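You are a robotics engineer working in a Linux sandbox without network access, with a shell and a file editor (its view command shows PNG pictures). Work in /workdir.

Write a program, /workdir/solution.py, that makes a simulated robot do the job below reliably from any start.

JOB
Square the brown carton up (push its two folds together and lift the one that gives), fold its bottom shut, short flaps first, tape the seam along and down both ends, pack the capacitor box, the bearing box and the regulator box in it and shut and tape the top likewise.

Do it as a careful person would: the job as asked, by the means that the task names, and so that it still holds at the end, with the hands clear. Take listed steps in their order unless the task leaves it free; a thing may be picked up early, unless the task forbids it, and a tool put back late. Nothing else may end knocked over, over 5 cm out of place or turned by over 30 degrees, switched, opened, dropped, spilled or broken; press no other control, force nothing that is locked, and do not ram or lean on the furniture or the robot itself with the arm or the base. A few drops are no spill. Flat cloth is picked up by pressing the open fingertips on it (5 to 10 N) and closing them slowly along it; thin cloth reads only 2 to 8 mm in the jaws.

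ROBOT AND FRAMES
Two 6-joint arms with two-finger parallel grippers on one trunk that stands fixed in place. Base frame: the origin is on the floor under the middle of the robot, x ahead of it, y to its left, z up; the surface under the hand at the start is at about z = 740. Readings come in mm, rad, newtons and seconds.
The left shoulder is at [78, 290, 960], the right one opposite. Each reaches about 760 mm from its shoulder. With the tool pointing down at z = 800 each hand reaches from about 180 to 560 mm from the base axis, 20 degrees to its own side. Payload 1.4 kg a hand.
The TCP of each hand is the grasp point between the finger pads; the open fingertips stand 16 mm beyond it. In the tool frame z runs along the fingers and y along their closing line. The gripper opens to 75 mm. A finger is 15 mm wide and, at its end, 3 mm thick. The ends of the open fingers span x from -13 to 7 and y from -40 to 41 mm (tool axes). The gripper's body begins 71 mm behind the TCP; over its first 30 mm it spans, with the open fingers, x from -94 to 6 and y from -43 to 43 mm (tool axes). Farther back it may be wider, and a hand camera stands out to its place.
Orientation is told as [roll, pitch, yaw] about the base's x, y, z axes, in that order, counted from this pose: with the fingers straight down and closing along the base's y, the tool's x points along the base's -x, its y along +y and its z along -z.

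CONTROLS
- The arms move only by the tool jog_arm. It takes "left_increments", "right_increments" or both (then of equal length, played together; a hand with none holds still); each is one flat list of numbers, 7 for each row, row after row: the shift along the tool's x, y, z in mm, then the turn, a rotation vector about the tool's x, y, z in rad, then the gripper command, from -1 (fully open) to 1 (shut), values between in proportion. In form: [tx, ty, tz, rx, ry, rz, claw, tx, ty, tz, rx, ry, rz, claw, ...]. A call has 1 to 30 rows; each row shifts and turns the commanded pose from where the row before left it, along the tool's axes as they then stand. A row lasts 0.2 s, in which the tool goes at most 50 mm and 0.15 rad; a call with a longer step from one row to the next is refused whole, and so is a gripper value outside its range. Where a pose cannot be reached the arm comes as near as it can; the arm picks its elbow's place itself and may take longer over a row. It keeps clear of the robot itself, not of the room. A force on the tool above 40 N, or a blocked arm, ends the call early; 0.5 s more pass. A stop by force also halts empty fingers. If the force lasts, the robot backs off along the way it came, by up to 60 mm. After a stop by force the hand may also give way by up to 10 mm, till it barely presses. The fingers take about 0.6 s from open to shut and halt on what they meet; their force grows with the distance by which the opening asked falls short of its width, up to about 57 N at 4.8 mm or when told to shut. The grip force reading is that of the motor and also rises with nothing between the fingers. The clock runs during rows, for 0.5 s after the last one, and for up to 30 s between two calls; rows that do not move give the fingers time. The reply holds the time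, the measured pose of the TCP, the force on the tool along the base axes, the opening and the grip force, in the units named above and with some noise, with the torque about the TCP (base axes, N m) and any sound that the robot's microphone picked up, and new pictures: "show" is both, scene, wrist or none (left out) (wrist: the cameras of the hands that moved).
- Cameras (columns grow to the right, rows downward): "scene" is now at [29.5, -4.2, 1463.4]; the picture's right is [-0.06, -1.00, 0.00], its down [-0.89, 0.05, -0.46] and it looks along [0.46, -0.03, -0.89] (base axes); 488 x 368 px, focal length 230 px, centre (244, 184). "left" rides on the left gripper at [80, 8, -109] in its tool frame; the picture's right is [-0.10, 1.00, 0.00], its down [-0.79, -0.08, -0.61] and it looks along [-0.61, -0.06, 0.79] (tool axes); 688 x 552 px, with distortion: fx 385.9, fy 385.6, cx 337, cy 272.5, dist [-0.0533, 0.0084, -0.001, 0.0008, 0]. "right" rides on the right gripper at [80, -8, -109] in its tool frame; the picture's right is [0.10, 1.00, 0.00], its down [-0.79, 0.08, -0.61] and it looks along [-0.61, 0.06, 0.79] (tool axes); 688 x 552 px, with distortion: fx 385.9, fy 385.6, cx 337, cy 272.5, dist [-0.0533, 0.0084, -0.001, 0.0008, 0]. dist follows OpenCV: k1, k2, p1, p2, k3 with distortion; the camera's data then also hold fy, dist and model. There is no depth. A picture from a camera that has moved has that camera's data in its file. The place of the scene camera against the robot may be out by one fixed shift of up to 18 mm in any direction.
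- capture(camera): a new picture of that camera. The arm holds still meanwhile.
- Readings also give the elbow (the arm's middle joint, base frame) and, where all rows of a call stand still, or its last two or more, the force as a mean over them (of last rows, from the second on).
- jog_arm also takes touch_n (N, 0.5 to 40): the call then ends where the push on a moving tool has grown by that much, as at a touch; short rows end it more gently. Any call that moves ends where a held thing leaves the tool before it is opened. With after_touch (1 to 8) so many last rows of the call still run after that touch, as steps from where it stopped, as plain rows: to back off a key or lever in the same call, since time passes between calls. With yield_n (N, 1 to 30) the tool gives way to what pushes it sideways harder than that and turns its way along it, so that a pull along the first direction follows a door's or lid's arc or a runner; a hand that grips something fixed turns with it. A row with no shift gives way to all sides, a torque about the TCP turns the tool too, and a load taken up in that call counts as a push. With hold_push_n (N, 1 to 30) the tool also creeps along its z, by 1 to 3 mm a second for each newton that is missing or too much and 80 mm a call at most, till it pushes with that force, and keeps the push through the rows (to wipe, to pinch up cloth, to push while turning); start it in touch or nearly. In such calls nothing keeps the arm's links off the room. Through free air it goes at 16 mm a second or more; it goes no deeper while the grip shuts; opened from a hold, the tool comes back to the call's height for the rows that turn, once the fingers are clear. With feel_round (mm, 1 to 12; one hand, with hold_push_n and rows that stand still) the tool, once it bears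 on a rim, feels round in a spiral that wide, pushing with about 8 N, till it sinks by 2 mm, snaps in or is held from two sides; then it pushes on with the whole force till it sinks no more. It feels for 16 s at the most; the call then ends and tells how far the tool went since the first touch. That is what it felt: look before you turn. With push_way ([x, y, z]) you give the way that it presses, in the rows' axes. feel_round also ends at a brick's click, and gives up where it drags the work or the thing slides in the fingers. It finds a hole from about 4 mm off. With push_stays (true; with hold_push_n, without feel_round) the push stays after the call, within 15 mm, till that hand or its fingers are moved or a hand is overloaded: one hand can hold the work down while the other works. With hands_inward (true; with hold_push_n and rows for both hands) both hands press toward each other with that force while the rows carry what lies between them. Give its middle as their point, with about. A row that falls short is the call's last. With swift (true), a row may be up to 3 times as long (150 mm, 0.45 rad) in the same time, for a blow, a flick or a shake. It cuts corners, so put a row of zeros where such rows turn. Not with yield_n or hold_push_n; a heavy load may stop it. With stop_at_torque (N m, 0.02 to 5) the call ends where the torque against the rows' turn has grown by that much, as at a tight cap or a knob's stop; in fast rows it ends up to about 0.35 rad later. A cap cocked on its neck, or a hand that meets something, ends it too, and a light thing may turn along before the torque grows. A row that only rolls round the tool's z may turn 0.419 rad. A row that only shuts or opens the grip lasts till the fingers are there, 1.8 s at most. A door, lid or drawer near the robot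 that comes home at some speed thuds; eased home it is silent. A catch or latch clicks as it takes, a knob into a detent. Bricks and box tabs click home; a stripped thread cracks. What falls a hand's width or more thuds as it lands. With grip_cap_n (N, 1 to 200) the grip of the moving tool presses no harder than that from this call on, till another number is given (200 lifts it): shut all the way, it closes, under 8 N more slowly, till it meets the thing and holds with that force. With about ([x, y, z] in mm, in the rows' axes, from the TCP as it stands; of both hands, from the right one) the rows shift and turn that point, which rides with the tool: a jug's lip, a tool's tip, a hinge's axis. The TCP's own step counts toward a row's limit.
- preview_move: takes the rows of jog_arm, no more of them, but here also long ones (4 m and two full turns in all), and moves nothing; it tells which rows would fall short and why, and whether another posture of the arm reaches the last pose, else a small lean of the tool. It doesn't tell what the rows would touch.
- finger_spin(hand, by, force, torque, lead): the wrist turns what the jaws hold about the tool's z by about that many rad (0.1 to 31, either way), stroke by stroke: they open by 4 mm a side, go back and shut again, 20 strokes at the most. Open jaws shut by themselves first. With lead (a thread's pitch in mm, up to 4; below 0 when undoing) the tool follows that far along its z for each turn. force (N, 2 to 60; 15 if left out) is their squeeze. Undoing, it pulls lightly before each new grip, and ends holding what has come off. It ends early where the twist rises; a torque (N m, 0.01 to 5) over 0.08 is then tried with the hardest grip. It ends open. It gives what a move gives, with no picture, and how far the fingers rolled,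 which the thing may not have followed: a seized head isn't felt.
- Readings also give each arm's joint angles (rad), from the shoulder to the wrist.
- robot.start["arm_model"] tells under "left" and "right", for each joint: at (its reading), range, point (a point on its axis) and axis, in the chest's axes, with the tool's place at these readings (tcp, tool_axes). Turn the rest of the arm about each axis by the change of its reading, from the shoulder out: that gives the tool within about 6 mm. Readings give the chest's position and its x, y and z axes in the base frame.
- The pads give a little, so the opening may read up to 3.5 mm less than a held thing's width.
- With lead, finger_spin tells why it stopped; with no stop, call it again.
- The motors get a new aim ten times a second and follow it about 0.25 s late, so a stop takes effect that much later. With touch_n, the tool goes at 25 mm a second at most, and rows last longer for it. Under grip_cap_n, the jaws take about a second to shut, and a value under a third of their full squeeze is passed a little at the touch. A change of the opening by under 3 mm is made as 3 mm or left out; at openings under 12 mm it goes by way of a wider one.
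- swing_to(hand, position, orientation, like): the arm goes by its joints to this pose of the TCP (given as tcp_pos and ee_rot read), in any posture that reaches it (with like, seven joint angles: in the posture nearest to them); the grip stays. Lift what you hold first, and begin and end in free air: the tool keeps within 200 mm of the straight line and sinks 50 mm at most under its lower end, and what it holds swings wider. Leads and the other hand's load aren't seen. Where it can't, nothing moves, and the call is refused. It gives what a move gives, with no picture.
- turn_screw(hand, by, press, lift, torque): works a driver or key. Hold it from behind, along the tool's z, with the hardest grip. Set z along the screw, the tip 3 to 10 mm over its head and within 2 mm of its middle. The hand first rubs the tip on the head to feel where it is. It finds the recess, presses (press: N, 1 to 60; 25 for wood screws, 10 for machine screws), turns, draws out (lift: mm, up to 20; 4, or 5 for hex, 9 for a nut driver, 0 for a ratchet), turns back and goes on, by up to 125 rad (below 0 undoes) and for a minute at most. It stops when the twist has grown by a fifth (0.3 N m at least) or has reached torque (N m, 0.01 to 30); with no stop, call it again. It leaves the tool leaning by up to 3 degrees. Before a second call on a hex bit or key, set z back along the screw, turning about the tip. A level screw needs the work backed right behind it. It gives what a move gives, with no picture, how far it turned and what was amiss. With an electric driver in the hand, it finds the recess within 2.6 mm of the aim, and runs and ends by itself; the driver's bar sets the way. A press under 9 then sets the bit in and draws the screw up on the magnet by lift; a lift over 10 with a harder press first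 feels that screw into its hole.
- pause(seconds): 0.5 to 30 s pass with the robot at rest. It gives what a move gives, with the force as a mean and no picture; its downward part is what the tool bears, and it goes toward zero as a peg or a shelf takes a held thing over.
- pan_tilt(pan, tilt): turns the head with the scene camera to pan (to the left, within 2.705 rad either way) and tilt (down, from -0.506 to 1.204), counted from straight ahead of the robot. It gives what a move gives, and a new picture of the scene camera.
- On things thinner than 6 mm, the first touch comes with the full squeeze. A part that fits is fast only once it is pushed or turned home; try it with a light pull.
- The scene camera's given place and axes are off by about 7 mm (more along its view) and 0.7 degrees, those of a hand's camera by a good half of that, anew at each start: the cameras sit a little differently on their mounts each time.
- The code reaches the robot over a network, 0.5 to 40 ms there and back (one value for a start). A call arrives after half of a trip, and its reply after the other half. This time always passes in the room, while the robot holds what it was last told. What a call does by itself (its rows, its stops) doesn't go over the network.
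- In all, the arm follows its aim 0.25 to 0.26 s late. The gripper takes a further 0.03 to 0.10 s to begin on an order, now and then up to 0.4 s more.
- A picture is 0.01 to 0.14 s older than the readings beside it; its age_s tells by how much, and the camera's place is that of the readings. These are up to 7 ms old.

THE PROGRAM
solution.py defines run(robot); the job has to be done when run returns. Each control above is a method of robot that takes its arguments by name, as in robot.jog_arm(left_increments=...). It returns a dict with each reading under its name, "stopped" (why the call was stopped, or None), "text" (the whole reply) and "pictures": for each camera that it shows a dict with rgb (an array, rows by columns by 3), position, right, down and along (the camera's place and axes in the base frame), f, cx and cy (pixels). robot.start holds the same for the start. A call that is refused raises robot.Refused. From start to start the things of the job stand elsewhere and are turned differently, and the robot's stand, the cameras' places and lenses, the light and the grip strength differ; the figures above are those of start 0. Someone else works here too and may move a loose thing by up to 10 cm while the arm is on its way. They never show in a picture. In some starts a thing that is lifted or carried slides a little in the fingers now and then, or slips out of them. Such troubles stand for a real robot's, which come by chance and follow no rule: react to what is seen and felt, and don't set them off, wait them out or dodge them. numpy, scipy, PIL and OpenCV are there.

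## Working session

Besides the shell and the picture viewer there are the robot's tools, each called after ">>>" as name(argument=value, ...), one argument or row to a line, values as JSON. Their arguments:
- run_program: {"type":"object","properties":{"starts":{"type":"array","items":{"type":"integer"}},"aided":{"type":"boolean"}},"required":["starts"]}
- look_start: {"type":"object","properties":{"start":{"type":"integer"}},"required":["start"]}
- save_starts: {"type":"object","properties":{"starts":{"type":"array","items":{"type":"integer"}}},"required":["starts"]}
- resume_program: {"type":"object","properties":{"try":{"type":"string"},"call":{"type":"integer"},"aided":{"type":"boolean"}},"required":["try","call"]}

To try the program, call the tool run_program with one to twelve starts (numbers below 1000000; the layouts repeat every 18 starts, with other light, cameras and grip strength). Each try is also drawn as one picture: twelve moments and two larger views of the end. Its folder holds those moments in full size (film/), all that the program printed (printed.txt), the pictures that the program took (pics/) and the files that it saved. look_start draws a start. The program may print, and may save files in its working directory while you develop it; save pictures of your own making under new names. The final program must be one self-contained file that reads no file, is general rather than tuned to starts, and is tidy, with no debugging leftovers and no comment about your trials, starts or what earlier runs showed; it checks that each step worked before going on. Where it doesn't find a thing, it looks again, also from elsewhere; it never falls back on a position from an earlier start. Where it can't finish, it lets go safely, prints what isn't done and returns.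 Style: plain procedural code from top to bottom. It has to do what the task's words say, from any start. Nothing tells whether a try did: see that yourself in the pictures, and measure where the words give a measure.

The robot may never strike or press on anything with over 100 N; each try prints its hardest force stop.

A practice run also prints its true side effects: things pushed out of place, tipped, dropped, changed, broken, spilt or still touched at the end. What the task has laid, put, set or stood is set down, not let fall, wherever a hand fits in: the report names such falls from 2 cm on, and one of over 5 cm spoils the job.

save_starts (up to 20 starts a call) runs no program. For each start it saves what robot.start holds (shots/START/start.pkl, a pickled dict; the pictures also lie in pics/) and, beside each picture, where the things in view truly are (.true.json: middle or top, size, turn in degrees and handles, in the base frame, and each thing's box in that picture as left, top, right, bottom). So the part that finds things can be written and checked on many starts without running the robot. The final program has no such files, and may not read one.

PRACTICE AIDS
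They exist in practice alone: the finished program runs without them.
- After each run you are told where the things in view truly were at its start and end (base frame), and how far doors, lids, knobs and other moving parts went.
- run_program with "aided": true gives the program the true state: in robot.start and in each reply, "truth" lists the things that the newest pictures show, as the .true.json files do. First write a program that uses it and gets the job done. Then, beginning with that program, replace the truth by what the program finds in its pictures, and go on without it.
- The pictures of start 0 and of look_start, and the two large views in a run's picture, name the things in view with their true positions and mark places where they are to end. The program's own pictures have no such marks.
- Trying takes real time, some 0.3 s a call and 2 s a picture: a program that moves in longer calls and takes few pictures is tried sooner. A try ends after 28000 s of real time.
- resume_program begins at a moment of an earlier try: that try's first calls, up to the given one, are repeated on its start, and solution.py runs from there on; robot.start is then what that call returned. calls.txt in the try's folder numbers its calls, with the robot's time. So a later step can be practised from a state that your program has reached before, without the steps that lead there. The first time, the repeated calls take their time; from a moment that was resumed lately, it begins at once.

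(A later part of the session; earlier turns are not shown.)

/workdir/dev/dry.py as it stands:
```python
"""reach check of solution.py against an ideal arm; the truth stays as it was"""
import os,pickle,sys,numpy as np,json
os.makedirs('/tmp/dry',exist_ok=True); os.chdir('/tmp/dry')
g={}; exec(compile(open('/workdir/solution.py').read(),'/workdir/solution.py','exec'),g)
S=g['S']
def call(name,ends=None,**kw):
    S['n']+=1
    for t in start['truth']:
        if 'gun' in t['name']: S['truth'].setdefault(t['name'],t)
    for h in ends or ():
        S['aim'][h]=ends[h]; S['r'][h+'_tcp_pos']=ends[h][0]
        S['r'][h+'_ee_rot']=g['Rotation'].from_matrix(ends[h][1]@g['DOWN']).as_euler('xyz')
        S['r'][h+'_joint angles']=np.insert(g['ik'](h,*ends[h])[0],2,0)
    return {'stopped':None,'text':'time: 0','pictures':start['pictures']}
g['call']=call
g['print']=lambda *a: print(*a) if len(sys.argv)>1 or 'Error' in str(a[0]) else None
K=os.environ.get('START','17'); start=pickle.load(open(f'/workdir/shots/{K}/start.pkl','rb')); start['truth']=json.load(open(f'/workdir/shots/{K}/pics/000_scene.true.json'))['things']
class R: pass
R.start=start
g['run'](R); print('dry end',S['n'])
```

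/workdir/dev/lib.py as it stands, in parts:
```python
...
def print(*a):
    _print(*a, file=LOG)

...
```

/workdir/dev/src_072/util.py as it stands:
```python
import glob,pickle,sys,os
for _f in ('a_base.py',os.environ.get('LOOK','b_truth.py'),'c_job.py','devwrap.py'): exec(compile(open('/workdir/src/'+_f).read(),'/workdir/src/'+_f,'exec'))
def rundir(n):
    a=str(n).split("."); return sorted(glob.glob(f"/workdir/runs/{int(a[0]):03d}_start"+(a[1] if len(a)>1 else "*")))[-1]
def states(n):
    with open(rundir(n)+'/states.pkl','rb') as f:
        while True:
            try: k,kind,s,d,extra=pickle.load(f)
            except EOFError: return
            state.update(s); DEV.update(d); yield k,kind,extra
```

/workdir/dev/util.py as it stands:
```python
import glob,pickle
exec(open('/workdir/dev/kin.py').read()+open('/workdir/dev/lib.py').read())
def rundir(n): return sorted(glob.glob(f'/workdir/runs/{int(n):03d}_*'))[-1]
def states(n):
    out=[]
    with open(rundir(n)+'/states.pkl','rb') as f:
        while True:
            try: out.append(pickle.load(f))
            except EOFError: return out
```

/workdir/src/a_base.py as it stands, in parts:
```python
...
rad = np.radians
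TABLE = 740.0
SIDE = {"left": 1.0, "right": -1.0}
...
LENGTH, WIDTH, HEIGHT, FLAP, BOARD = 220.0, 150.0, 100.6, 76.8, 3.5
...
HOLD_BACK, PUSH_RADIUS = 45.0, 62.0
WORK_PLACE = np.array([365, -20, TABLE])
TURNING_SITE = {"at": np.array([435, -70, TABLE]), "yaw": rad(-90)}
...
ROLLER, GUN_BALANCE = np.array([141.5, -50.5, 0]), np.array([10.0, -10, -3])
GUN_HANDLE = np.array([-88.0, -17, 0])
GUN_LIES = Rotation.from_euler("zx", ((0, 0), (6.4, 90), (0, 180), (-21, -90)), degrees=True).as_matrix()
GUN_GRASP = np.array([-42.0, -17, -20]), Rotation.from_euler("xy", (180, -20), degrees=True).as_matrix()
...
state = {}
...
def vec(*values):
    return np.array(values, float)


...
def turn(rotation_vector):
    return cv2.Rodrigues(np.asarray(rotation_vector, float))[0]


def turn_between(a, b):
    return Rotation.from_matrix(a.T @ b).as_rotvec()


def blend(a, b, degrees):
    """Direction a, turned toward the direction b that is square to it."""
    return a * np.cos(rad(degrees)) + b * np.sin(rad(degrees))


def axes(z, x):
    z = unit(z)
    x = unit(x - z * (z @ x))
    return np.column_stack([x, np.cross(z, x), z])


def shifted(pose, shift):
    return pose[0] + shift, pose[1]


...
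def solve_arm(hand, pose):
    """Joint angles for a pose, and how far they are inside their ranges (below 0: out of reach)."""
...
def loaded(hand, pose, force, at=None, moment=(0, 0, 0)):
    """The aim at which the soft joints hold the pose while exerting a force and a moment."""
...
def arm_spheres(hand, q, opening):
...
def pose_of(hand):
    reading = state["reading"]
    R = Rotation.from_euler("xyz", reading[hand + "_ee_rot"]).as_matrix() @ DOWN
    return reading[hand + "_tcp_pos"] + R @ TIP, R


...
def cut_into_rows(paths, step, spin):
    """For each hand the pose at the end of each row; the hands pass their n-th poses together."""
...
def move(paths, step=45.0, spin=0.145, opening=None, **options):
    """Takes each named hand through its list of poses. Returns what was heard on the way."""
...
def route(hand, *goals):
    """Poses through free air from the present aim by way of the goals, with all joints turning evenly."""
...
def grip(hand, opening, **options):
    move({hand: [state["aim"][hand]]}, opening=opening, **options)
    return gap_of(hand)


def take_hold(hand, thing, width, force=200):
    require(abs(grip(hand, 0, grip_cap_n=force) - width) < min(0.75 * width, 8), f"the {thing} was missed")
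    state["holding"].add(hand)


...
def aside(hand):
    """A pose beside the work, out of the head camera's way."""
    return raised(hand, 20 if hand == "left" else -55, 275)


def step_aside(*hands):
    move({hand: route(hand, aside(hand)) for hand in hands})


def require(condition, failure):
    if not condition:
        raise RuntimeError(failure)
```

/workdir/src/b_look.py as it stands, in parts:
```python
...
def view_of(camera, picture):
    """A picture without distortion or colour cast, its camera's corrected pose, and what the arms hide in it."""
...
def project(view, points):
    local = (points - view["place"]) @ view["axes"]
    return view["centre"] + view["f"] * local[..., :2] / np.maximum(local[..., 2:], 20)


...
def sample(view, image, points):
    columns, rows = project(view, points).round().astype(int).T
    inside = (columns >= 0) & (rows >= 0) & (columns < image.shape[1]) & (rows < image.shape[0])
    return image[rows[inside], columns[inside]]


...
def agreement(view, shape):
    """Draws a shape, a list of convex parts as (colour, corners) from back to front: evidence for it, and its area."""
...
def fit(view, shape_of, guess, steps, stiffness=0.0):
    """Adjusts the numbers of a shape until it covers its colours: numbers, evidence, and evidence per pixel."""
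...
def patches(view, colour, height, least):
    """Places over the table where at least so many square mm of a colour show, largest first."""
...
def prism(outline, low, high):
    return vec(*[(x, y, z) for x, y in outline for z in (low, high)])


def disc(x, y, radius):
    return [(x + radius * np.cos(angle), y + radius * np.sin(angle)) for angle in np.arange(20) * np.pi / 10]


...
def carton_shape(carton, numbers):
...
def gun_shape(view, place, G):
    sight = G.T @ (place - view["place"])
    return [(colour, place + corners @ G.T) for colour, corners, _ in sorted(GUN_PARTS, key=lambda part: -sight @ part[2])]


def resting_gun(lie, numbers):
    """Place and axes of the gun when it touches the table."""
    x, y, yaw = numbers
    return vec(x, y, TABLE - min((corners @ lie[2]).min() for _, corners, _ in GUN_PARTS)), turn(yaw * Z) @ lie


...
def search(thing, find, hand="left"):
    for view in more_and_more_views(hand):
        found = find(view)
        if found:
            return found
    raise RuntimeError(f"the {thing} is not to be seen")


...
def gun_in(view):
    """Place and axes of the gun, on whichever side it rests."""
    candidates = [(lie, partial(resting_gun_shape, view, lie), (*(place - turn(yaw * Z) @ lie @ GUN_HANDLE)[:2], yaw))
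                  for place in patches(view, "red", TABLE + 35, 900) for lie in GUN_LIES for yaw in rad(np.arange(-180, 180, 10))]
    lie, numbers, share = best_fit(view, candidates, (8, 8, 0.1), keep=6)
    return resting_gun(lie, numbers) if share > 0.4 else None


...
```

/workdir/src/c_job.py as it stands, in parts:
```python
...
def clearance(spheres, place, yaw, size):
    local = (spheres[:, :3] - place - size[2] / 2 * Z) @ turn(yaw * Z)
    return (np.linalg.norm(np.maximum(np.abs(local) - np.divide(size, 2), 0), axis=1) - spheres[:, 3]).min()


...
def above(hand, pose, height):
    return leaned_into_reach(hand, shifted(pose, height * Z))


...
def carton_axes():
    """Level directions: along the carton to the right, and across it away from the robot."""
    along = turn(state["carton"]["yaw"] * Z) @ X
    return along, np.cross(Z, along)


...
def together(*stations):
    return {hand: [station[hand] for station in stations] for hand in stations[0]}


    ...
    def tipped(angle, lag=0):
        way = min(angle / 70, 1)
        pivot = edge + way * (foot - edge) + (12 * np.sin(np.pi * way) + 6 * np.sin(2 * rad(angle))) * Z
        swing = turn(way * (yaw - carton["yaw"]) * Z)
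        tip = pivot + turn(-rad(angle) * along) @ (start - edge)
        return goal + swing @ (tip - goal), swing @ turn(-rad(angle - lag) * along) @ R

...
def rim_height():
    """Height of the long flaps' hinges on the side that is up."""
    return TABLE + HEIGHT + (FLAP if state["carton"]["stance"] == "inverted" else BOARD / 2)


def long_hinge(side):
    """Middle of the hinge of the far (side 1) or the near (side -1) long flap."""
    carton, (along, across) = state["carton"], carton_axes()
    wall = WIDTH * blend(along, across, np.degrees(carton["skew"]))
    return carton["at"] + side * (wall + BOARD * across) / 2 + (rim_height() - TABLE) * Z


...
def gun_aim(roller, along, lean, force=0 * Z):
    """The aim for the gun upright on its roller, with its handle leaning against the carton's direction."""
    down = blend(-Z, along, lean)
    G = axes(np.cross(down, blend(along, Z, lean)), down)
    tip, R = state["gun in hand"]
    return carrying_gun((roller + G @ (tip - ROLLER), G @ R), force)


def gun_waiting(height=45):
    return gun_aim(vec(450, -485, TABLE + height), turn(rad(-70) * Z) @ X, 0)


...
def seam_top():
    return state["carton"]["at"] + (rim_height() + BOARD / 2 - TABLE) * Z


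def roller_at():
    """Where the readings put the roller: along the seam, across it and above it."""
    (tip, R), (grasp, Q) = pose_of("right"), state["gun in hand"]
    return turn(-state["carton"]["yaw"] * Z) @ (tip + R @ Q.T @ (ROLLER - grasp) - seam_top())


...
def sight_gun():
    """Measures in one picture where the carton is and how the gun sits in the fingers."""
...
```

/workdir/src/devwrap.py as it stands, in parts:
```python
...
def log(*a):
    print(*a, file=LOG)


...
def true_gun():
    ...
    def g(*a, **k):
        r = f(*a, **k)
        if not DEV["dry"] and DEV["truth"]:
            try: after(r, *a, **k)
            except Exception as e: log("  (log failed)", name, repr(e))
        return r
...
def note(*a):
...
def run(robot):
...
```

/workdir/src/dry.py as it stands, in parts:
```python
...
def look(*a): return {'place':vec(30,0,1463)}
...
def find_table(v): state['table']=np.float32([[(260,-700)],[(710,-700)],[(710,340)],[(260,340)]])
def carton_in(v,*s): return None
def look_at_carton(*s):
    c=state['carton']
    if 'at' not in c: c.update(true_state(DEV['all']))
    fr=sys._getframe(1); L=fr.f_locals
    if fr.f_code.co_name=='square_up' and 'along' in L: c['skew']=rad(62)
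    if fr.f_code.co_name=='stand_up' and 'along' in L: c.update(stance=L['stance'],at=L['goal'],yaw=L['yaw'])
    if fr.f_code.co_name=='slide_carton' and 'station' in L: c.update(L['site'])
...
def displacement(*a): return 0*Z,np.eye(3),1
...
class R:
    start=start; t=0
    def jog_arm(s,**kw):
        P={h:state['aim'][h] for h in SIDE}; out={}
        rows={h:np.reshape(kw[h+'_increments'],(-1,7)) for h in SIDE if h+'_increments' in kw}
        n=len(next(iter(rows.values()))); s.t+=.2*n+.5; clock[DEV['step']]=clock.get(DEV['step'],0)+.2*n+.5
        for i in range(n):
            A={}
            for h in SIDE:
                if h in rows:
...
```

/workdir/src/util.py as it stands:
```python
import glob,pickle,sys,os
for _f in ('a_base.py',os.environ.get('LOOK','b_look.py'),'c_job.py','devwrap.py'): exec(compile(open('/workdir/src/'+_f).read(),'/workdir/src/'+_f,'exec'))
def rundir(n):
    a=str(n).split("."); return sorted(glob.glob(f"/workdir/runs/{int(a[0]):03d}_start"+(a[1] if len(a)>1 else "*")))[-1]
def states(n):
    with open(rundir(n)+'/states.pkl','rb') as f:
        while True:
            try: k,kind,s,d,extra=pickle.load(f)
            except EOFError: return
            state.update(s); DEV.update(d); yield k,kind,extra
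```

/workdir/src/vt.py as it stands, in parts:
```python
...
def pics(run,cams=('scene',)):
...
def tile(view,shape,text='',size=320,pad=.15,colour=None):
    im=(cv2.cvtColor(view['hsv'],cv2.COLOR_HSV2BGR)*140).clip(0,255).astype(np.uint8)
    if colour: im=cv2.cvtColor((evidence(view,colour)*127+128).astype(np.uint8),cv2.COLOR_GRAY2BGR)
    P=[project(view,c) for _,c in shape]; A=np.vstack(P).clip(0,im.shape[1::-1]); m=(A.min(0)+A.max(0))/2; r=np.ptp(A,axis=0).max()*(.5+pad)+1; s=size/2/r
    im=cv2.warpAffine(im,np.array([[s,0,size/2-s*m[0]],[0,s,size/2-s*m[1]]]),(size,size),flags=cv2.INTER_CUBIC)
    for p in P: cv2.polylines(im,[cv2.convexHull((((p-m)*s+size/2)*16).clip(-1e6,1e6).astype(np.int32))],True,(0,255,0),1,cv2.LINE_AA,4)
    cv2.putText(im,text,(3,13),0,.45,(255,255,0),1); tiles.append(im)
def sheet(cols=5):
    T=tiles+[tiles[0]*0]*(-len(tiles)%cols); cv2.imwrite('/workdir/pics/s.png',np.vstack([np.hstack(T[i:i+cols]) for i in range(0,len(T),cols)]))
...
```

View /workdir/pics/s.png

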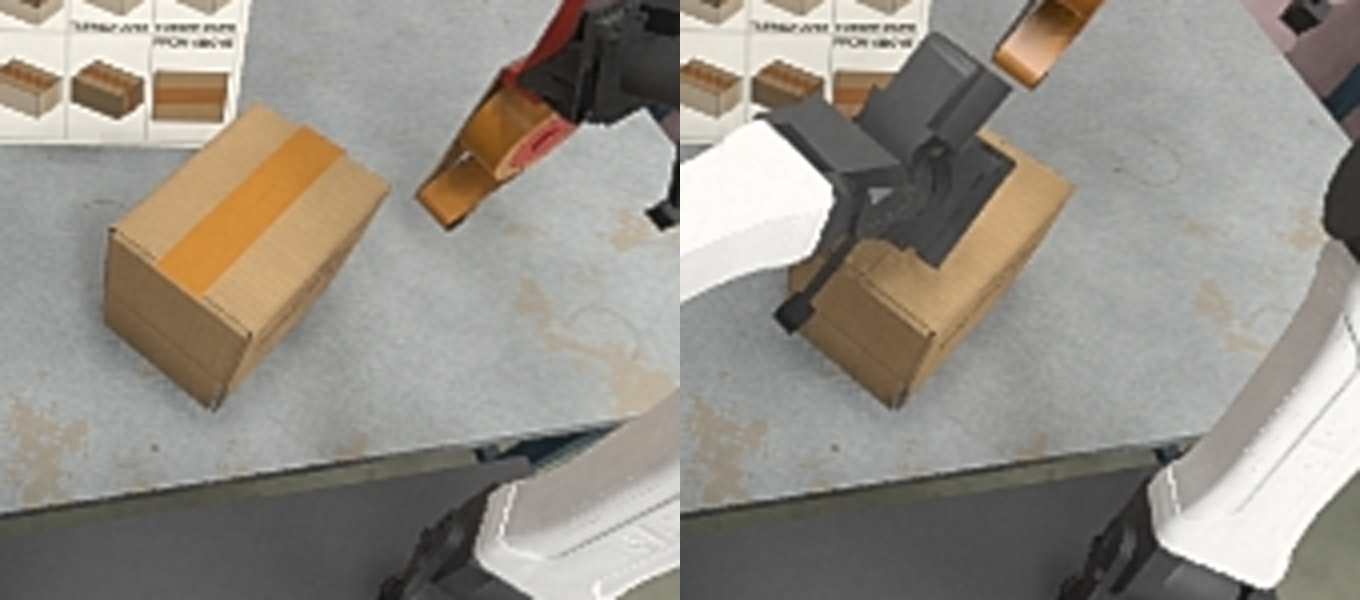

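```bash
cd /workdir/src; cat > /tmp/a.py <<'E'
exec(open('/workdir/src/vt.py').read())
OLD=GUN_PARTS
NEW=GUN_PARTS+(("tape", prism(disc(141.5, -50.5, 12)+[(45,-47)], -22, 24), (110, -50, 0)),)
for k,c,p in pics('73.38',('scene','right')):
    if k in (200,212,233):
        view=view_of(c,p); tip,R=pose_of('right'); G=R@GUN_GRASP[1].T; g=true_gun()
        for GUN_PARTS in (OLD,NEW):
            sh=gun_shape(view, tip - G @ GUN_GRASP[0], G)
            s,t,share=displacement(view,sh,tip)
            roller=tip+s+t@G@(ROLLER-GUN_GRASP[0])
            print(k,share,turn(rad(53)*Z)@(roller-g[0]-g[1]@ROLLER),'raw',turn(rad(53)*Z)@(tip+G@(ROLLER-GUN_GRASP[0])-g[0]-g[1]@ROLLER))
        tile(view,[(c_,tip+s+(x-tip)@t.T) for c_,x in sh],str(k),size=400)
    if k in (160,162,153):
        GUN_PARTS=NEW; view=view_of(c,p); r=gun_in(view); tile(view,gun_shape(view,*r),str(k),size=400)
sheet(3)
E
python3 /tmp/a.py
```

```text
  v gun 153 f386 [11.  9.  0. -3.] [0. 0. 1.] [414.0, -621.0, 769.0] 24.0 0
  v gun 162 f386 [11. 11.  0. -4.] [0. 0. 1.] [390.0, -566.0, 769.0] 28.0 0
200 0.5515674646473464 [-14.8   3.9  -4.9] raw [-18.3 -32.  -14.3]
200 0.41332411492007903 [ 11.1   7.  -10.1] raw [-18.3 -32.  -14.3]
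212 0.3256136916493713 [  6.3 -18.8 -10.6] raw [  5.9 -35.9 -15.5]
212 0.5230948692956056 [ 11.9   3.8 -10.9] raw [  5.9 -35.9 -15.5]
233 0.550189192964649 [-17.9   6.6  -8.4] raw [-30.4 -12.9 -12.6]
233 0.5869293915136012 [ 5.9  4.1 -8.2] raw [-30.4 -12.9 -12.6]
```

View /workdir/pics/s.png

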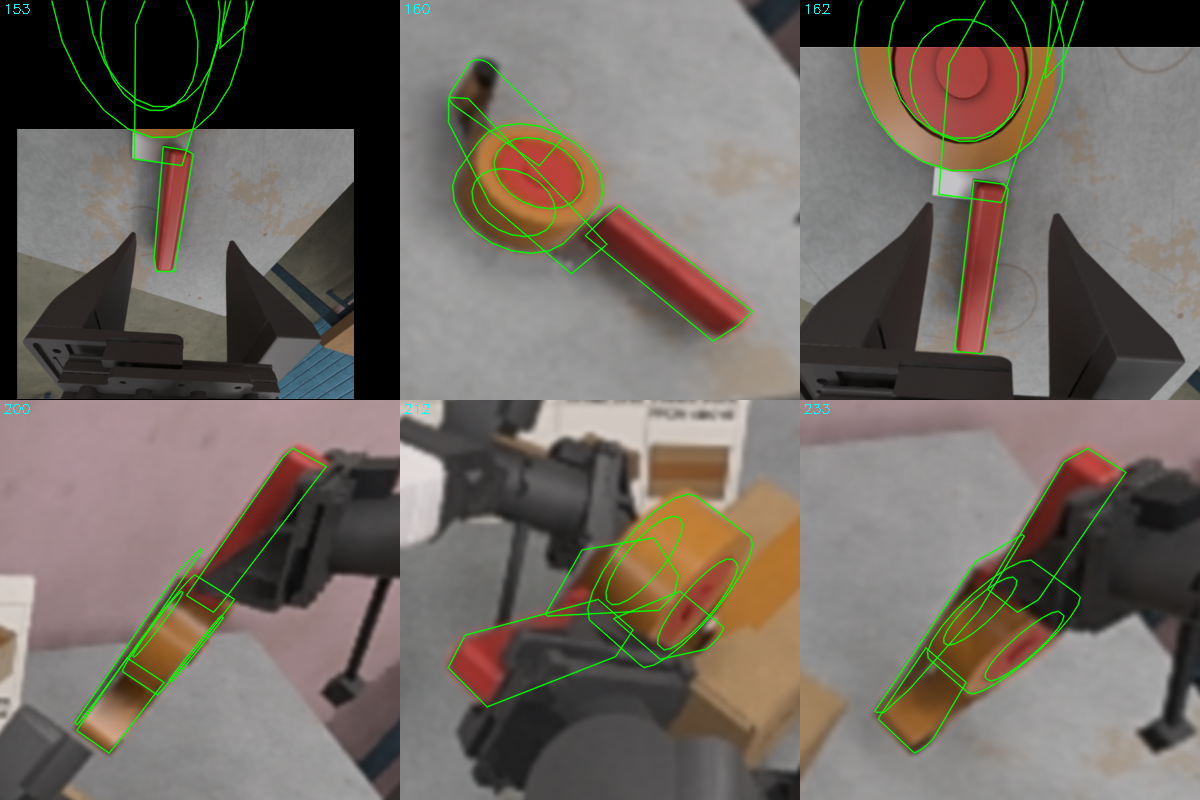

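```bash
cd /workdir/src; mkdir -p ../dev/src_073; cp *.py ../dev/src_073/
./sub a_base.py <<'E'
    reply = getattr(state["robot"], control)(**arguments)
===>
    try:
        reply = getattr(state["robot"], control)(**arguments)
    except state["robot"].Refused as refusal:
        raise RuntimeError(f"a call was refused ({refusal})") from refusal
=====
        done = int(re.search(r"row (\d+)", trouble)[1]) - 1 if trouble else 30
        rows = {hand: poses[done:] for hand, poses in rows.items()}
===>
        done = int(re.search(r"row (\d+)", trouble)[1]) - 1 if trouble else 30
        rows = cut_into_rows({hand: poses[done:] for hand, poses in rows.items()}, step, spin)
E
./sub b_look.py <<'E'
def best_fit(view, candidates, steps, stiffness=0.0, keep=3):
...
    label, numbers, _, share = max(
===>
def best_fit(view, kinds, steps, stiffness=0.0):
    """Fits each (label, shape function, guesses) from its best guesses: the winner's label, numbers and evidence per pixel."""
    fits = [(label, *fit(view, shape_of, guess, steps, stiffness)) for label, shape_of, guesses in kinds
            for guess in sorted(guesses, key=lambda guess: -agreement(view, shape_of(vec(*guess)))[0])[:2]]
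    label, numbers, _, share = max(
=====
             ("red", prism(disc(33, 7.5, 37), 26, 29)
===>
             ("tape", prism(disc(141.5, -50.5, 12) + [(45, -47)], -22, 24), (110, -50, 0)),
             ("red", prism(disc(33, 7.5, 37), 26, 29)
=====
    tips, pixels = [], []
===>
    tips, pixels, doubts = [], [], []
=====
        for pose in map(pose_of, SIDE):
...
            if share > 0.6:
===>
        for pose, doubt in zip(map(pose_of, SIDE), (2.2, 4.0)):
            guesses = itertools.product(range(-32, 33, 8), repeat=2)
            _, shift, share = best_fit(view, [(None, partial(fingertip_shape, pose), guesses)], (4, 4))
            if share > 0.6:
                doubts.append([doubt])
=====
        return np.r_[(project(view, vec(*tips)) - pixels).ravel() / 2.5, numbers]
===>
        return np.r_[((project(view, vec(*tips)) - pixels) / doubts).ravel(), numbers]
=====
    candidates = [(size, partial(box_shape, name, size), (*place[:2], yaw, floor))
...
    return (vec(*numbers[:2], floor)
===>
    guesses = [(*place[:2], yaw, floor) for place in patches(view, name, floor + c / 2, 500) for yaw in rad(np.arange(0, 180, 20))]
    size, numbers, share = best_fit(view, [(size, partial(box_shape, name, size), guesses) for size in sizes],
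                                    (6, 6, 0.2, 4), (0, 0, 0, 0.004))
    return (vec(*numbers[:2], floor)
=====
def carton_in(view, *stances):
...
    return dict(stance=stance,
===>
def carton_in(view, *stances, **changes):
    """The carton's place, direction and skew, in whichever of the stances fits best."""
    carton, kinds = dict(state["carton"], **changes), []
    for stance, skew in itertools.product(stances or [carton["stance"]], {carton["skew"], max(carton["skew"], rad(70))}):
        shape_of = partial(carton_shape, dict(carton, stance=stance))
        middle = np.vstack([corners for _, corners in shape_of((0, 0, 0, skew))]).mean(0)
        guesses = [(*(place - turn(yaw * Z) @ middle)[:2], yaw, skew) for place in patches(view, "card", middle[2], 12000)
                   for yaw in carton["yaw"] + rad(np.arange(-45, 46, 15))]
        if "at" in carton:
            guesses.append((*carton["at"][:2], carton["yaw"], skew))
        kinds.append((stance, shape_of, guesses))
    stance, numbers, share = best_fit(view, kinds, (12, 12, 0.08, 0.1), (0, 0, 0, 0.001))
    return dict(stance=stance,
=====
    candidates = [(lie, partial(resting_gun_shape, view, lie)
...
    return resting_gun(lie, numbers) if
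===>
    handles = list(itertools.product(patches(view, "red", TABLE + 35, 900), rad(np.arange(-180, 180, 10))))
    kinds = [(lie, partial(resting_gun_shape, view, lie),
              [(*(place - turn(yaw * Z) @ lie @ GUN_HANDLE)[:2], yaw) for place, yaw in handles]) for lie in GUN_LIES]
    lie, numbers, share = best_fit(view, kinds, (8, 8, 0.1))
    return resting_gun(lie, numbers) if
=====
def locate_boxes():
===>
def carton_offset(hand):
    """How far from its expected place, near the fingertips, the camera of a hand sees the carton."""
    carton = state["carton"]
    shape = carton_shape(carton, (*carton["at"][:2], carton["yaw"], carton["skew"]))
    shift, twist, share = displacement(look(hand), shape, pose_of(hand)[0])
    note("offset", hand, shift.round(), np.degrees(turn_between(np.eye(3), twist)).round(), share)
    require(share > 0.4 and np.linalg.norm(shift) < 35, "the carton was moved")
    return shift


def locate_boxes():
E
./sub c_job.py <<'E'
    move({"right": [shifted(tipped(90, 35), 55 * Z)]})
===>
    move({"right": [shifted(tipped(90, 35), 80 * Z)]})
=====
def fold_short_flap(holder, pusher, deepest):
...
def crease_long_flap(name):
===>
def hold_near_flap(holder):
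    """Pinches the near long flap and slides the carton to the work place by it. Returns the hand's pose."""
    def hold(hinge, toward):
        return hinge - HOLD_BACK * toward + 48 * Z, axes(toward - Z, -toward)

    look_at_carton()
    carton, toward = state["carton"], SIDE[holder] * carton_axes()[0]
    pinch = hold(long_hinge(-1), toward)
    move({holder: route(holder, shifted(pinch, 70 * Z - 30 * toward)) + [shifted(pinch, 55 * Z)]}, opening=55)
    confirm_carton()
    move({holder: [pinch]}, step=28)
    take_hold(holder, "long flap", BOARD)
    carton.update(at=WORK_PLACE, yaw=-np.pi / 2)
    pinch = hold(WORK_PLACE + (rim_height() - TABLE) * Z - (WIDTH + BOARD) / 2 * X, -SIDE[holder] * Y)
    move({holder: [pinch, loaded(holder, pinch, -4 * Z)]}, step=20)
    carton.update(carton_in(look("scene")) or {})
    return pinch


def fold_short_flap(holder, pusher):
    """One hand holds the carton; the other pushes the short flap on its side as far past shut as it goes."""
    pinch = hold_near_flap(holder)
    carton, (along, across) = state["carton"], carton_axes()
    out = SIDE[holder] * along
    hinge = long_hinge(-1) + (LENGTH + BOARD) / 2 * out + (WIDTH + BOARD) / 2 * across - BOARD * Z

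    # Close to the held wall, the push folds the flap before it skews the carton.
    def push(angle):
        outward = blend(out, Z, max(angle, 0))
        tip = hinge + PUSH_RADIUS * (np.cos(rad(max(angle, 0))) * Z - np.sin(rad(angle)) * out) + 4 * outward
        nearer = 8 if carton["floor"] else np.interp(angle, (25, 60, 120), (32, 20, 8))
        return tip - nearer * across, axes(blend(-Z, -out, np.interp(angle, (10, 100, 165), (45, 33, 3))), out)

    move({pusher: route(pusher, shifted(push(-60), 40 * out + 10 * Z)) + [push(-55)]}, opening=45)
    hinge += carton_offset(pusher)
    reach = hinge - pose_of(holder)[0]
    move({pusher: [push(-10)]}, step=12)
    angle, force, radial, stalls = -5.0, 1.5, 0.0, 0
    while angle < 175 and stalls < (1 if angle > 145 else 5):
        goal = min(angle + 14, 185)
        press = force * blend(out, Z, max(angle, 0))
        state["opening"][pusher] = np.interp(goal, (40, 80), (45, 15))
        move({pusher: [loaded(pusher, push(goal), radial * blend(Z, -out, angle) - press)],
              holder: [loaded(holder, pinch, 0.8 * press * (1, 1, 0) - 4 * Z)]}, step=12)
        hinge[:2] = (pose_of(holder)[0] + reach)[:2]
        arm = pose_of(pusher)[0] - 4 * blend(out, Z, max(angle, 0)) - hinge
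        reached = 90 - np.degrees(np.arctan2(arm[2], -arm @ out))
        note("F %.1f %.1f angle %.0f r %.0f" % (force, radial, reached, np.hypot(arm @ out, arm[2])))
        force = np.clip(force + 0.1 * (goal + 3 - reached), 0, 10)
        radial = np.clip(0.7 * radial + 0.15 * (PUSH_RADIUS - np.hypot(arm @ out, arm[2])), -3, 3)
        angle, stalls = max(angle, reached), (stalls + 1) * (reached < angle + 3)
    note("folded", pusher, round(angle))
    back = [push(a) for a in np.linspace(angle, min(angle, 75), 4)]
    move({pusher: back + [shifted(push(min(angle, 60)), 30 * Z + 60 * out)], holder: [loaded(holder, pinch, -2 * Z)]}, step=25)
    grip(holder, 45)
    move({holder: [shifted(pinch, 65 * Z)]})
    step_aside("left", "right")
    carton["flaps"][pusher] = min(max(carton["flaps"][pusher], KEPT_FOLD * angle), 90)


def fold_short_flaps():
    """Folds the two short flaps in turn until both have been far enough past shut to stay level."""
    flaps = state["carton"]["flaps"]
    for holder, pusher in 3 * [("left", "right"), ("right", "left")]:
        if flaps[pusher] < 83:
            fold_short_flap(holder, pusher)
    require(min(flaps["left"], flaps["right"]) > 77, "a short flap does not stay folded")


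def crease_long_flap(name):
=====
def roll(*stations):
...
def press_flaps():
===>
def roll(*stations):
    """Runs the roller through stations: place along the seam, height over it, lean, and the push both ways.

    It is steered back onto the last station in those directions in which it does not bear on the carton.
    """
    along, (place, height, _, push, press) = carton_axes()[0], stations[-1]
    goal, free = vec(place, 0, height), vec(not push and not press, 1, not press)
    frame, heard = turn(state["carton"]["yaw"] * Z), ""
    for way in (stations, stations[-1:], stations[-1:]):
        heard += move({"right": [gun_aim(seam_top() + frame @ (state["steering"] + (place, 0, height)), along, lean,
                                         push * along - press * Z) for place, height, lean, push, press in way]}, step=10)
        error = free * (goal - roller_at())
        state["steering"] = np.clip(state["steering"] + 0.7 * error, -35, 35)
        note("roll", np.round(stations[-1]), state["steering"].round(), heard)
        if abs(error).max() < 5:
            break
    return heard


def press_flaps():
=====
    shape = carton_shape(carton, (*carton["at"][:2], carton["yaw"], carton["skew"]))
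...
    for height, force, opening in
===>
    spot += carton_offset("left") @ across * across
    for height, force, opening in
=====
"the long flaps did not shut")
    carton["flaps"].update(near=90.0, far=90.0)
===>
"the long flaps did not shut")
=====
    state["carton"].update(carton_in(view) or {})
    note("sighted", share)
...
def hold_far_edge():
===>
    state["carton"].update(carton_in(view, flaps=SHUT) or {})
    note("sighted", share)


def start_tape():
    """Sticks the tape low on the far end wall and rolls it up and onto the seam."""
    (along, _), top = carton_axes(), seam_top()
    move({"right": [gun_waiting(top[2] - TABLE), gun_aim(top + 160 * along + 5 * Z, along, -8)]})
    sight_gun()
    state["steering"] = np.zeros(3)
    roll((155, -55, -10, 0, 0))
    heard = roll((135, -55, -10, 0, 0), (120, -55, -10, -5, 0))

    # The picture leaves open how far along the line of sight the roller is; the wall tells.
    wall = roller_at()[0] + 5
    level = 12 + 0.7 * (125 - wall)
    require(abs(wall - 125) < 30, "the far end wall was missed")
    heard += roll((wall - 5, level - 65, -10, -5, 0), (wall - 5, level - 35, -10, -5, 0))
    heard += roll((wall - 4, level - 17, -5, -4, 0), (wall - 2, level - 5, -3, -3, 0), (wall - 7, level + 8, -2, -1, 0),
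                  (wall - 21, level + 12, -2, -0.5, 0))
    require("rip" in heard, "the tape did not take")
    heard += roll((wall - 23, level, -2, 0, 5), (wall - 55, level, -1, -1, 6))
    heard += roll((wall - 75, level, 0, -1, 7), (wall - 90, level, 0, -1, 10))
    state["carton"]["flaps"].update(SHUT)
    return heard


def hold_far_edge():
=====
def finish_tape():
...
def withdraw_gun():
===>
def finish_tape():
    """Rolls on along the seam, leans the blade clear, feels for the near edge and rolls down the wall."""
    level, heard = roller_at()[2] + 3, ""
    for place, lean, pull in ((0, 4, -1), (-30, 9, -1), (-52, 14, -0.5), (-58, 28, 0), (-63, 41, 0), (-68, 54, 0)):
        heard += roll((place, level, lean, pull, 5))
    level = roller_at()[2]
    for place in np.arange(-78, -145, -8):
        heard += roll((place, level, 54, 0, 4))
        if roller_at()[2] < level - 8:
            break
    wall = roller_at()[0]
    heard += roll((wall - 2, level - 14, 57, 0, 0), (wall - 2, level - 26, 60, 0, 0))
    for depth, push in ((26, 3), (32, 6), (46, 6), (60, 6)):
        heard += roll((wall + push, level - depth, 60, push, 0))
    return heard


def cut_tape():
    """Tips the blade against the wall."""
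    wall, _, height = roller_at()
    cut = any("snap" in roll((wall, height - (60 - lean) / 3, lean, 5, 0)) for lean in (44, 36, 28, 20, 12))
    roll((wall - 35, -45, 25, 0, 0), (wall - 35, 50, 25, 0, 0))
    return cut


def tape_shows():
    """Whether the head camera sees tape all along the seam and down the near end."""
    view, (along, across), top = look("scene"), carton_axes(), seam_top()
    line = vec(*[top + place * along for place in range(-100, 101, 20)],
               *[top - (LENGTH / 2 + BOARD) * along - depth * Z for depth in (15, 30)])
    tape, card = (sample(view, view["hsv"][..., 1], line - offset * across) for offset in (0, 50))
    note("tape", (100 * (tape - card)).round())
    return (tape - card).min() > 0.06


def withdraw_gun():
=====
    start_tape()
    hold_far_edge()
    finish_tape()
===>
    heard = start_tape()
    hold_far_edge()
    heard += finish_tape()
    cut = cut_tape()
=====
    step_aside("left")
    look_at_carton()


# ---------------------------------------------------------------- turning
===>
    step_aside("left")
    look_at_carton()
    require(tape_shows() and cut and "snap" not in heard, "the tape does not run from end to end")


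# ---------------------------------------------------------------- turning
=====
    """Takes the carton between its end walls and lays it down with its opening toward the robot."""
...
def in_carton(
===>
    """Lifts the carton between two fingertips off its middle, so that it swings its opening toward the robot."""
    carton = state["carton"]

    # Standing on its open flaps, the carton has the outline that it will have upright.
    carton.update(floor=True, flaps=dict.fromkeys(SHUT, 0.0))
    look_at_carton("upright", "lying")
    if carton["stance"] == "lying":
        return

    def station(angle, force, spare=0.0, lift=0.0):
        C = turn(carton["yaw"] * Z) @ turn(-rad(angle) * X)
        height = (FLAP + HEIGHT / 2) * np.cos(rad(angle)) + (WIDTH / 2 + BOARD) * np.sin(rad(angle)) + lift
        axle = carton["at"] + height * Z + C @ (0, -40, -8)
        aims = {}
        for hand, lean, twist in (("left", 24, 0), ("right", 42, np.pi / 2)):
            inward, forward = SIDE[hand] * C @ X, C @ blend(Y, -Z, 21)
            R = axes(blend(inward, forward, lean), forward - inward) @ turn(twist * Z)
            aims[hand] = loaded(hand, (axle - (LENGTH / 2 + BOARD + spare) * inward, R), force * (inward + 0.1 * Z))
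        return aims

    move({hand: route(hand, above(hand, pose, 90), pose) for hand, pose in station(0, 0, 25).items()}, opening=0)
    confirm_carton()
    move(together(station(0, 0), station(0, 10)), step=10)
    note("squeezed")
    move(together(*(station(angle, 10, lift=30) for angle in (0, 15, 30, 45))), step=20, spin=0.1)
    note("half")
    move(together(*(station(angle, 10, lift=lift) for angle, lift in ((60, 28), (75, 22), (88, 18)))), step=20, spin=0.1)
    note("turned")
    move(together(station(90, 8, lift=-10), station(90, 0, lift=-3), station(90, 0, 30)), step=12)
    move({hand: route(hand, above(hand, pose, 100), aside(hand)) for hand, pose in station(90, 0, 35).items()})
    look_at_carton("upright", "lying")
    require(carton["stance"] == "lying", "the carton did not turn over")


def in_carton(
=====
    return [(f"fold the left short flap of the {side}", fold_short_flap, "right", "left", 182),
            (f"fold the right short flap of the {side}", fold_short_flap, "left", "right", 182),
===>
    return [(f"fold the short flaps of the {side}", fold_short_flaps),
=====
         ("lock the carton square with a short flap", fold_short_flap, "left", "right", 130),
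         *shutting
===>
         *shutting
=====
            if not left or not any(word in str(trouble) for word in ("slipped", "missed", "moved", "in the way")):
===>
            if not left:
=====
floor=False,
                           flaps=dict.fromkeys(("near", "far", "left", "right"), 0.0))
===>
floor=False, flaps=dict.fromkeys(SHUT, 0.0))
E
./sub a_base.py <<'E'
BOXES = {
===>
SHUT = dict.fromkeys(("near", "far", "left", "right"), 90.0)
KEPT_FOLD = 0.52
BOXES = {
E
sed -i 's/^def displacement.*/def displacement(*a): return 0*Z,np.eye(3),1\ndef tape_shows(): return True/; s/^def carton_in(v,\*s): return None/def carton_in(v,*s,**k): return None/; s/^    start=start; t=0/    start=start; t=0; Refused=KeyError/' dry.py
./sub dry.py <<'E'
def confirm_carton
===>
    if fr.f_code.co_name=='lay_on_side': c.update(stance='lying' if 'station' in L else 'upright')
def confirm_carton
E
./mk
```

```text
route:254 < lay_on_side:1325 < attempt:1424 RuntimeError('the left hand cannot reach [395.  68. 859.]')
clear the work place/lyi {'leaf': (7, 4, 'left')}
square the carton up/lyi {'table': (-13, 30, 'left')}
stand the carton bottom up/lyi {'pole': (-2, 33, 'right')}
fold the short flaps of the bottom/inv {'arms': (34, 57, '(101, 42)')}
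fold the near long flap of the bottom/inv {'pole': (22, 107, 'left')}
lay the tape gun down after the bottom/inv {'guncarton': (31, 178, 'right')}
slide the carton back after the bottom/inv {'reach': (3, 185, 'right[-0.2  0.8  1.1  1.5  1.1 -0.9]')}
dry end 203 calls 333 s 
```

```bash
cd /workdir/src; cat > /tmp/a.py <<'E'
exec(open('/workdir/src/util.py').read())
def ev(hand,lean,dip,twist,at,yaw,rate=1):
    worst=9; tab=999; pole=999; cart=999;wq=None
    for angle,lift,spare in ((0,0,25),(0,0,0),(0,30,0),(30,30,0),(45,30,0),(60,28,0),(88,18,0),(90,-5,0),(90,0,35)):
        C=turn(yaw*Z)@turn(-rad(angle)*X); H=turn(yaw*Z)@turn(-rad(angle*rate)*X)
        h=(FLAP+HEIGHT/2)*np.cos(rad(angle))+(WIDTH/2+BOARD)*np.sin(rad(angle))+lift
        axle=at+h*Z+C@(0,-40,-8); inward,forward=SIDE[hand]*C@X,H@blend(Y,-Z,dip)
        R=axes(blend(inward,forward,lean),forward-inward)@turn(twist*Z)
        pose=axle-(LENGTH/2+BOARD+spare)*inward,R
        for f in ((0,10) if not spare else (0,)):
            q,m=solve_arm(hand,loaded(hand,pose,f*inward))
            if m<worst: worst=m;wq=(angle,q.round(1))
        a=arm_spheres(hand,solve_arm(hand,pose)[0],0)
        tab=min(tab,(a[:,2]-a[:,3]-740).min())
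        pole=min(pole,20+min(clearance(a[10:],vec(0,0,870),0,(316,820,23)),clearance(a[10:],vec(0,0,870),0,(70,70,600))))
    return worst,tab,pole,wq
for hand,tw in (('left',0),('right',90)):
  res=[]
  for lean,dip,twist,rate in itertools.product(range(15,56,5),range(0,61,10),(tw-30,tw,tw+30),(1,.75)):
    r=[ev(hand,lean,dip,rad(twist),TURNING_SITE['at']+d,rad(-90),rate) for d in ((0,0,0),(-20,0,0),(0,20,0),(0,-20,0))]
    res.append((min(min(x[0] for x in r)*100,min(x[1] for x in r),min(x[2] for x in r)-20),lean,dip,twist,rate,r[0]))
  for x in sorted(res,key=lambda x:-x[0])[:8]: print(hand,x)
  for x in [x for x in sorted(res,key=lambda x:-x[0]) if x[3]==tw and x[4]==1][:3]: print('  ',hand,x)
E
python3 /tmp/a.py | sed 's/np.float64//g; s/\(\.[0-9][0-9]\)[0-9]*/\1/g'
```

```text
left ((35.38), 50, 40, -30, 0.75, ((0.38), (107.53), (126.82), (90, array([ 0.3,  0.8,  1.2,  1.2,  0.8, -0.7]))))
left ((34.03), 45, 40, -30, 0.75, ((0.40), (99.24), (122.90), (0, array([ 0.5,  0.1,  2.6, -0.7,  1.2, -0.7]))))
left ((33.58), 55, 40, 0, 0.75, ((0.36), (109.72), (111.32), (88, array([ 0.4,  0.8,  1.2,  1.2,  0.9, -1. ]))))
left ((33.03), 30, 40, -30, 0.75, ((0.37), (73.52), (114.98), (90, array([ 0.3,  0.8,  1.5,  0.6,  0.4, -0.5]))))
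left ((32.75), 40, 40, -30, 0.75, ((0.40), (90.77), (119.57), (0, array([ 0.5,  0.2,  2.7, -0.8,  1.1, -0.7]))))
left ((32.42), 35, 40, -30, 0.75, ((0.39), (82.18), (116.88), (0, array([ 0.4,  0.2,  2.7, -0.8,  0.9, -0.7]))))
left ((32.24), 30, 50, -30, 0.75, ((0.32), (77.79), (144.07), (90, array([ 0.3,  0.9,  1.3,  0.9,  0.4, -0.5]))))
left ((31.04), 30, 50, 0, 0.75, ((0.31), (85.72), (122.21), (90, array([ 0.3,  0.8,  1.4,  0.8,  0.4, -1. ]))))
   left ((17.17), 40, 30, 0, 1, ((0.22), (108.29), (63.75), (90, array([ 0.2,  0.9,  1.2,  1.3,  0.6, -1.2]))))
   left ((14.58), 20, 40, 0, 1, ((0.15), (64.29), (92.02), (90, array([ 0.3,  0.9,  1.4,  0.8,  0.2, -0.9]))))
   left ((14.03), 35, 30, 0, 1, ((0.20), (97.55), (62.78), (0, array([ 0.6,  0.4,  2.7, -1.3,  1. , -1.3]))))
right ((28.98), 45, 30, 120, 0.75, ((0.34), (93.91), (97.22), (90, array([-0.1,  0.8,  1.4,  1.2,  0.8,  0.3]))))
right ((26.61), 35, 20, 120, 0.75, ((0.33), (64.55), (103.88), (0, array([-0.1,  0.3,  2.7, -0.9,  0.4,  0.4]))))
right ((26.07), 40, 30, 120, 0.75, ((0.32), (90.69), (102.79), (90, array([-0.2,  0.9,  1.4,  1.2,  0.7,  0.3]))))
right ((25.14), 40, 20, 120, 0.75, ((0.33), (67.04), (93.26), (0, array([-0.1,  0.4,  2.7, -1.1,  0.5,  0.5]))))
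right ((25.11), 45, 30, 90, 0.75, ((0.32), (71.81), (118.56), (90, array([-0.1,  0.8,  1.4,  1.2,  0.8, -0.2]))))
right ((24.58), 50, 30, 120, 0.75, ((0.32), (96.67), (92.44), (0, array([-0. ,  0.2,  2.7, -0.8,  0.7,  0.5]))))
right ((24.29), 35, 20, 90, 0.75, ((0.32), (45.13), (96.27), (0, array([-0.1,  0.4,  2.7, -1.1,  0.4, -0.1]))))
right ((24.03), 40, 30, 90, 0.75, ((0.30), (67.30), (123.33), (90, array([-0.1,  0.8,  1.4,  1.2,  0.7, -0.2]))))
   right ((2.77), 25, 10, 90, 1, ((0.12), (25.90), (90.29), (90, array([-0.2,  1. ,  1.3,  1.4,  0.5, -0.4]))))
   right ((1.83), 30, 10, 90, 1, ((0.08), (27.75), (76.52), (0, array([-0.2,  0.5,  2.7, -1.4,  0.4, -0.1]))))
   right ((-0.76), 55, 20, 90, 1, ((0.03), (56.97), (74.96), (90, array([-0.1,  1. ,  1. ,  1.5,  1. , -0.1]))))
```

```bash
cd /workdir/src; sed -i 's/(tw-30,tw,tw+30),(1,.75)/(tw-20,tw,tw+20),(.88,)/; s/range(0,61,10)/range(5,50,5)/; s/x\[4\]==1/1/; s/\[:8\]/[:3]/' /tmp/a.py; python3 /tmp/a.py | sed 's/np.float64//g; s/\(\.[0-9][0-9]\)[0-9]*/\1/g'
```

```text
left ((29.71), 30, 40, -20, 0.88, ((0.31), (81.56), (107.79), (90, array([ 0.3,  0.9,  1.3,  0.9,  0.4, -0.7]))))
left ((26.71), 25, 35, -20, 0.88, ((0.27), (72.97), (93.75), (90, array([ 0.3,  0.8,  1.5,  0.7,  0.3, -0.6]))))
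left ((26.32), 30, 35, -20, 0.88, ((0.33), (80.80), (93.23), (90, array([ 0.3,  0.8,  1.4,  0.8,  0.4, -0.7]))))
   left ((25.81), 30, 40, 0, 0.88, ((0.30), (85.63), (92.61), (90, array([ 0.3,  0.8,  1.4,  0.9,  0.3, -1. ]))))
   left ((25.34), 35, 40, 0, 0.88, ((0.32), (97.69), (94.96), (0, array([ 0.4,  0.3,  2.7, -1. ,  1. , -1.2]))))
   left ((24.12), 25, 40, 0, 0.88, ((0.24), (73.62), (91.53), (90, array([ 0.3,  0.8,  1.5,  0.7,  0.3, -0.9]))))
right ((21.62), 40, 20, 110, 0.88, ((0.28), (58.56), (92.48), (90, array([-0.2,  0.9,  1.3,  1.3,  0.7,  0.1]))))
right ((19.28), 35, 15, 110, 0.88, ((0.26), (45.78), (87.18), (0, array([-0.2,  0.5,  2.7, -1.3,  0.5,  0.3]))))
right ((18.80), 40, 20, 90, 0.88, ((0.26), (48.42), (88.02), (0, array([-0.1,  0.3,  2.8, -1.1,  0.5, -0. ]))))
   right ((18.80), 40, 20, 90, 0.88, ((0.26), (48.42), (88.02), (0, array([-0.1,  0.3,  2.8, -1.1,  0.5, -0. ]))))
   right ((17.18), 30, 15, 90, 0.88, ((0.24), (34.44), (91.08), (0, array([-0.1,  0.3,  2.7, -1. ,  0.3, -0.1]))))
   right ((16.98), 35, 15, 90, 0.88, ((0.23), (37.07), (79.88), (0, array([-0.1,  0.4,  2.8, -1.3,  0.5, -0.1]))))
```

```bash
cd /workdir/src; ./sub c_job.py <<'E'
        for hand, lean, twist in (("left", 24, 0), ("right", 42, np.pi / 2)):
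            inward, forward = SIDE[hand] * C @ X, C @ blend(Y, -Z, 21)
===>
        for hand, lean, dip, twist in (("left", 27, 40, 0), ("right", 40, 20, np.pi / 2)):
            inward, forward = SIDE[hand] * C @ X, C @ blend(Y, -Z, dip - angle / 8)
E
./mk
```

```text
clear the work place/lyi {'leaf': (7, 4, 'left')}
square the carton up/lyi {'table': (-13, 30, 'left')}
stand the carton bottom up/lyi {'pole': (-2, 33, 'right')}
fold the short flaps of the bottom/inv {'arms': (34, 57, '(101, 42)')}
fold the near long flap of the bottom/inv {'pole': (22, 107, 'left')}
lay the tape gun down after the bottom/inv {'guncarton': (31, 178, 'right')}
slide the carton back after the bottom/inv {'reach': (3, 185, 'right[-0.2  0.8  1.1  1.5  1.1 -0.9]')}
stand the carton upright/lyi {'reach': (-3, 195, 'right[ 1.1  0.6  2.8 -1.6  2.6 -1.3]'), 'pole': (-1, 196, 'right')}
fold the far long flap of the top/upr {'table': (10, 298, 'left')}
fold the near long flap of the top/upr {'pole': (24, 311, 'left')}
tape the top/upr {'reach': (5, 365, 'right[ 0.6 -0.6  3.  -0.7  1.8 -0.6]'), 'pole': (11, 356, 'right')}
slide the carton back after the top/upr {'reach': (4, 386, 'right[-0.2  1.   1.   1.5  1.1 -0.9]')}
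dry end 395 calls 671 s 
```

```bash
cd /workdir/src; sed -i "s/^def carton_in(v,\*s,\*\*k): return None/def carton_in(v,*s,**k): return dict(skew=np.pi\/2)/" dry.py
./sub devwrap.py <<'E'
> 8 or abs(e[2]) > 3 or abs(e[3]) > 7
===>
> 12 or abs(e[2]) > 3.5 or abs(e[3]) > 8
=====
> 9 or abs(e[2]) > 8 or
===>
> 14 or abs(e[2]) > 9 or
=====
> 13 or abs(e[3]) > 6
===>
> 18 or abs(e[3]) > 7
=====
        more = ["| w=%.0f" % np.degrees(th), 
===>
        brief = a and a[0] in ("roll", "offset", "tape")
        more = ["| w=%.0f" % np.degrees(th), 
=====
        if a and a[0] in ("roll", "sighted"):
===>
        if brief:
            more = [c[:2].round()]
        if a and a[0] in ("roll", "sighted"):
E
cat > ../l <<'E'
#!/bin/bash
# l [run[_startK]] : prints logs
n=${1:-$(ls /workdir/runs | tail -1 | cut -c1-3)}; n=${n/./_start}; [[ $n == *start* ]] || n="${n}_*"
for d in /workdir/runs/$n; do echo "#### $(basename $d)"; sed -E 's/([0-9])\.([] ])/\1\2/g; s/ +/ /g; s/\[ /[/g' $d/log.txt; done
E
./mk
```

```text
clear the work place/lyi {'leaf': (7, 4, 'left')}
square the carton up/lyi {'table': (-13, 30, 'left')}
stand the carton bottom up/lyi {'pole': (-2, 33, 'right')}
fold the near long flap of the bottom/inv {'pole': (35, 107, 'left')}
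lay the tape gun down after the bottom/inv {'guncarton': (31, 178, 'right')}
slide the carton back after the bottom/inv {'reach': (3, 185, 'right[-0.2  0.8  1.1  1.5  1.1 -0.9]')}
stand the carton upright/lyi {'pole': (15, 196, 'right')}
fold the near long flap of the top/upr {'pole': (34, 311, 'left')}
tape the top/upr {'reach': (5, 365, 'right[ 0.6 -0.6  3.  -0.7  1.8 -0.6]'), 'pole': (11, 356, 'right')}
slide the carton back after the top/upr {'reach': (4, 386, 'right[-0.2  1.   1.   1.5  1.1 -0.9]')}
dry end 395 calls 671 s 
```

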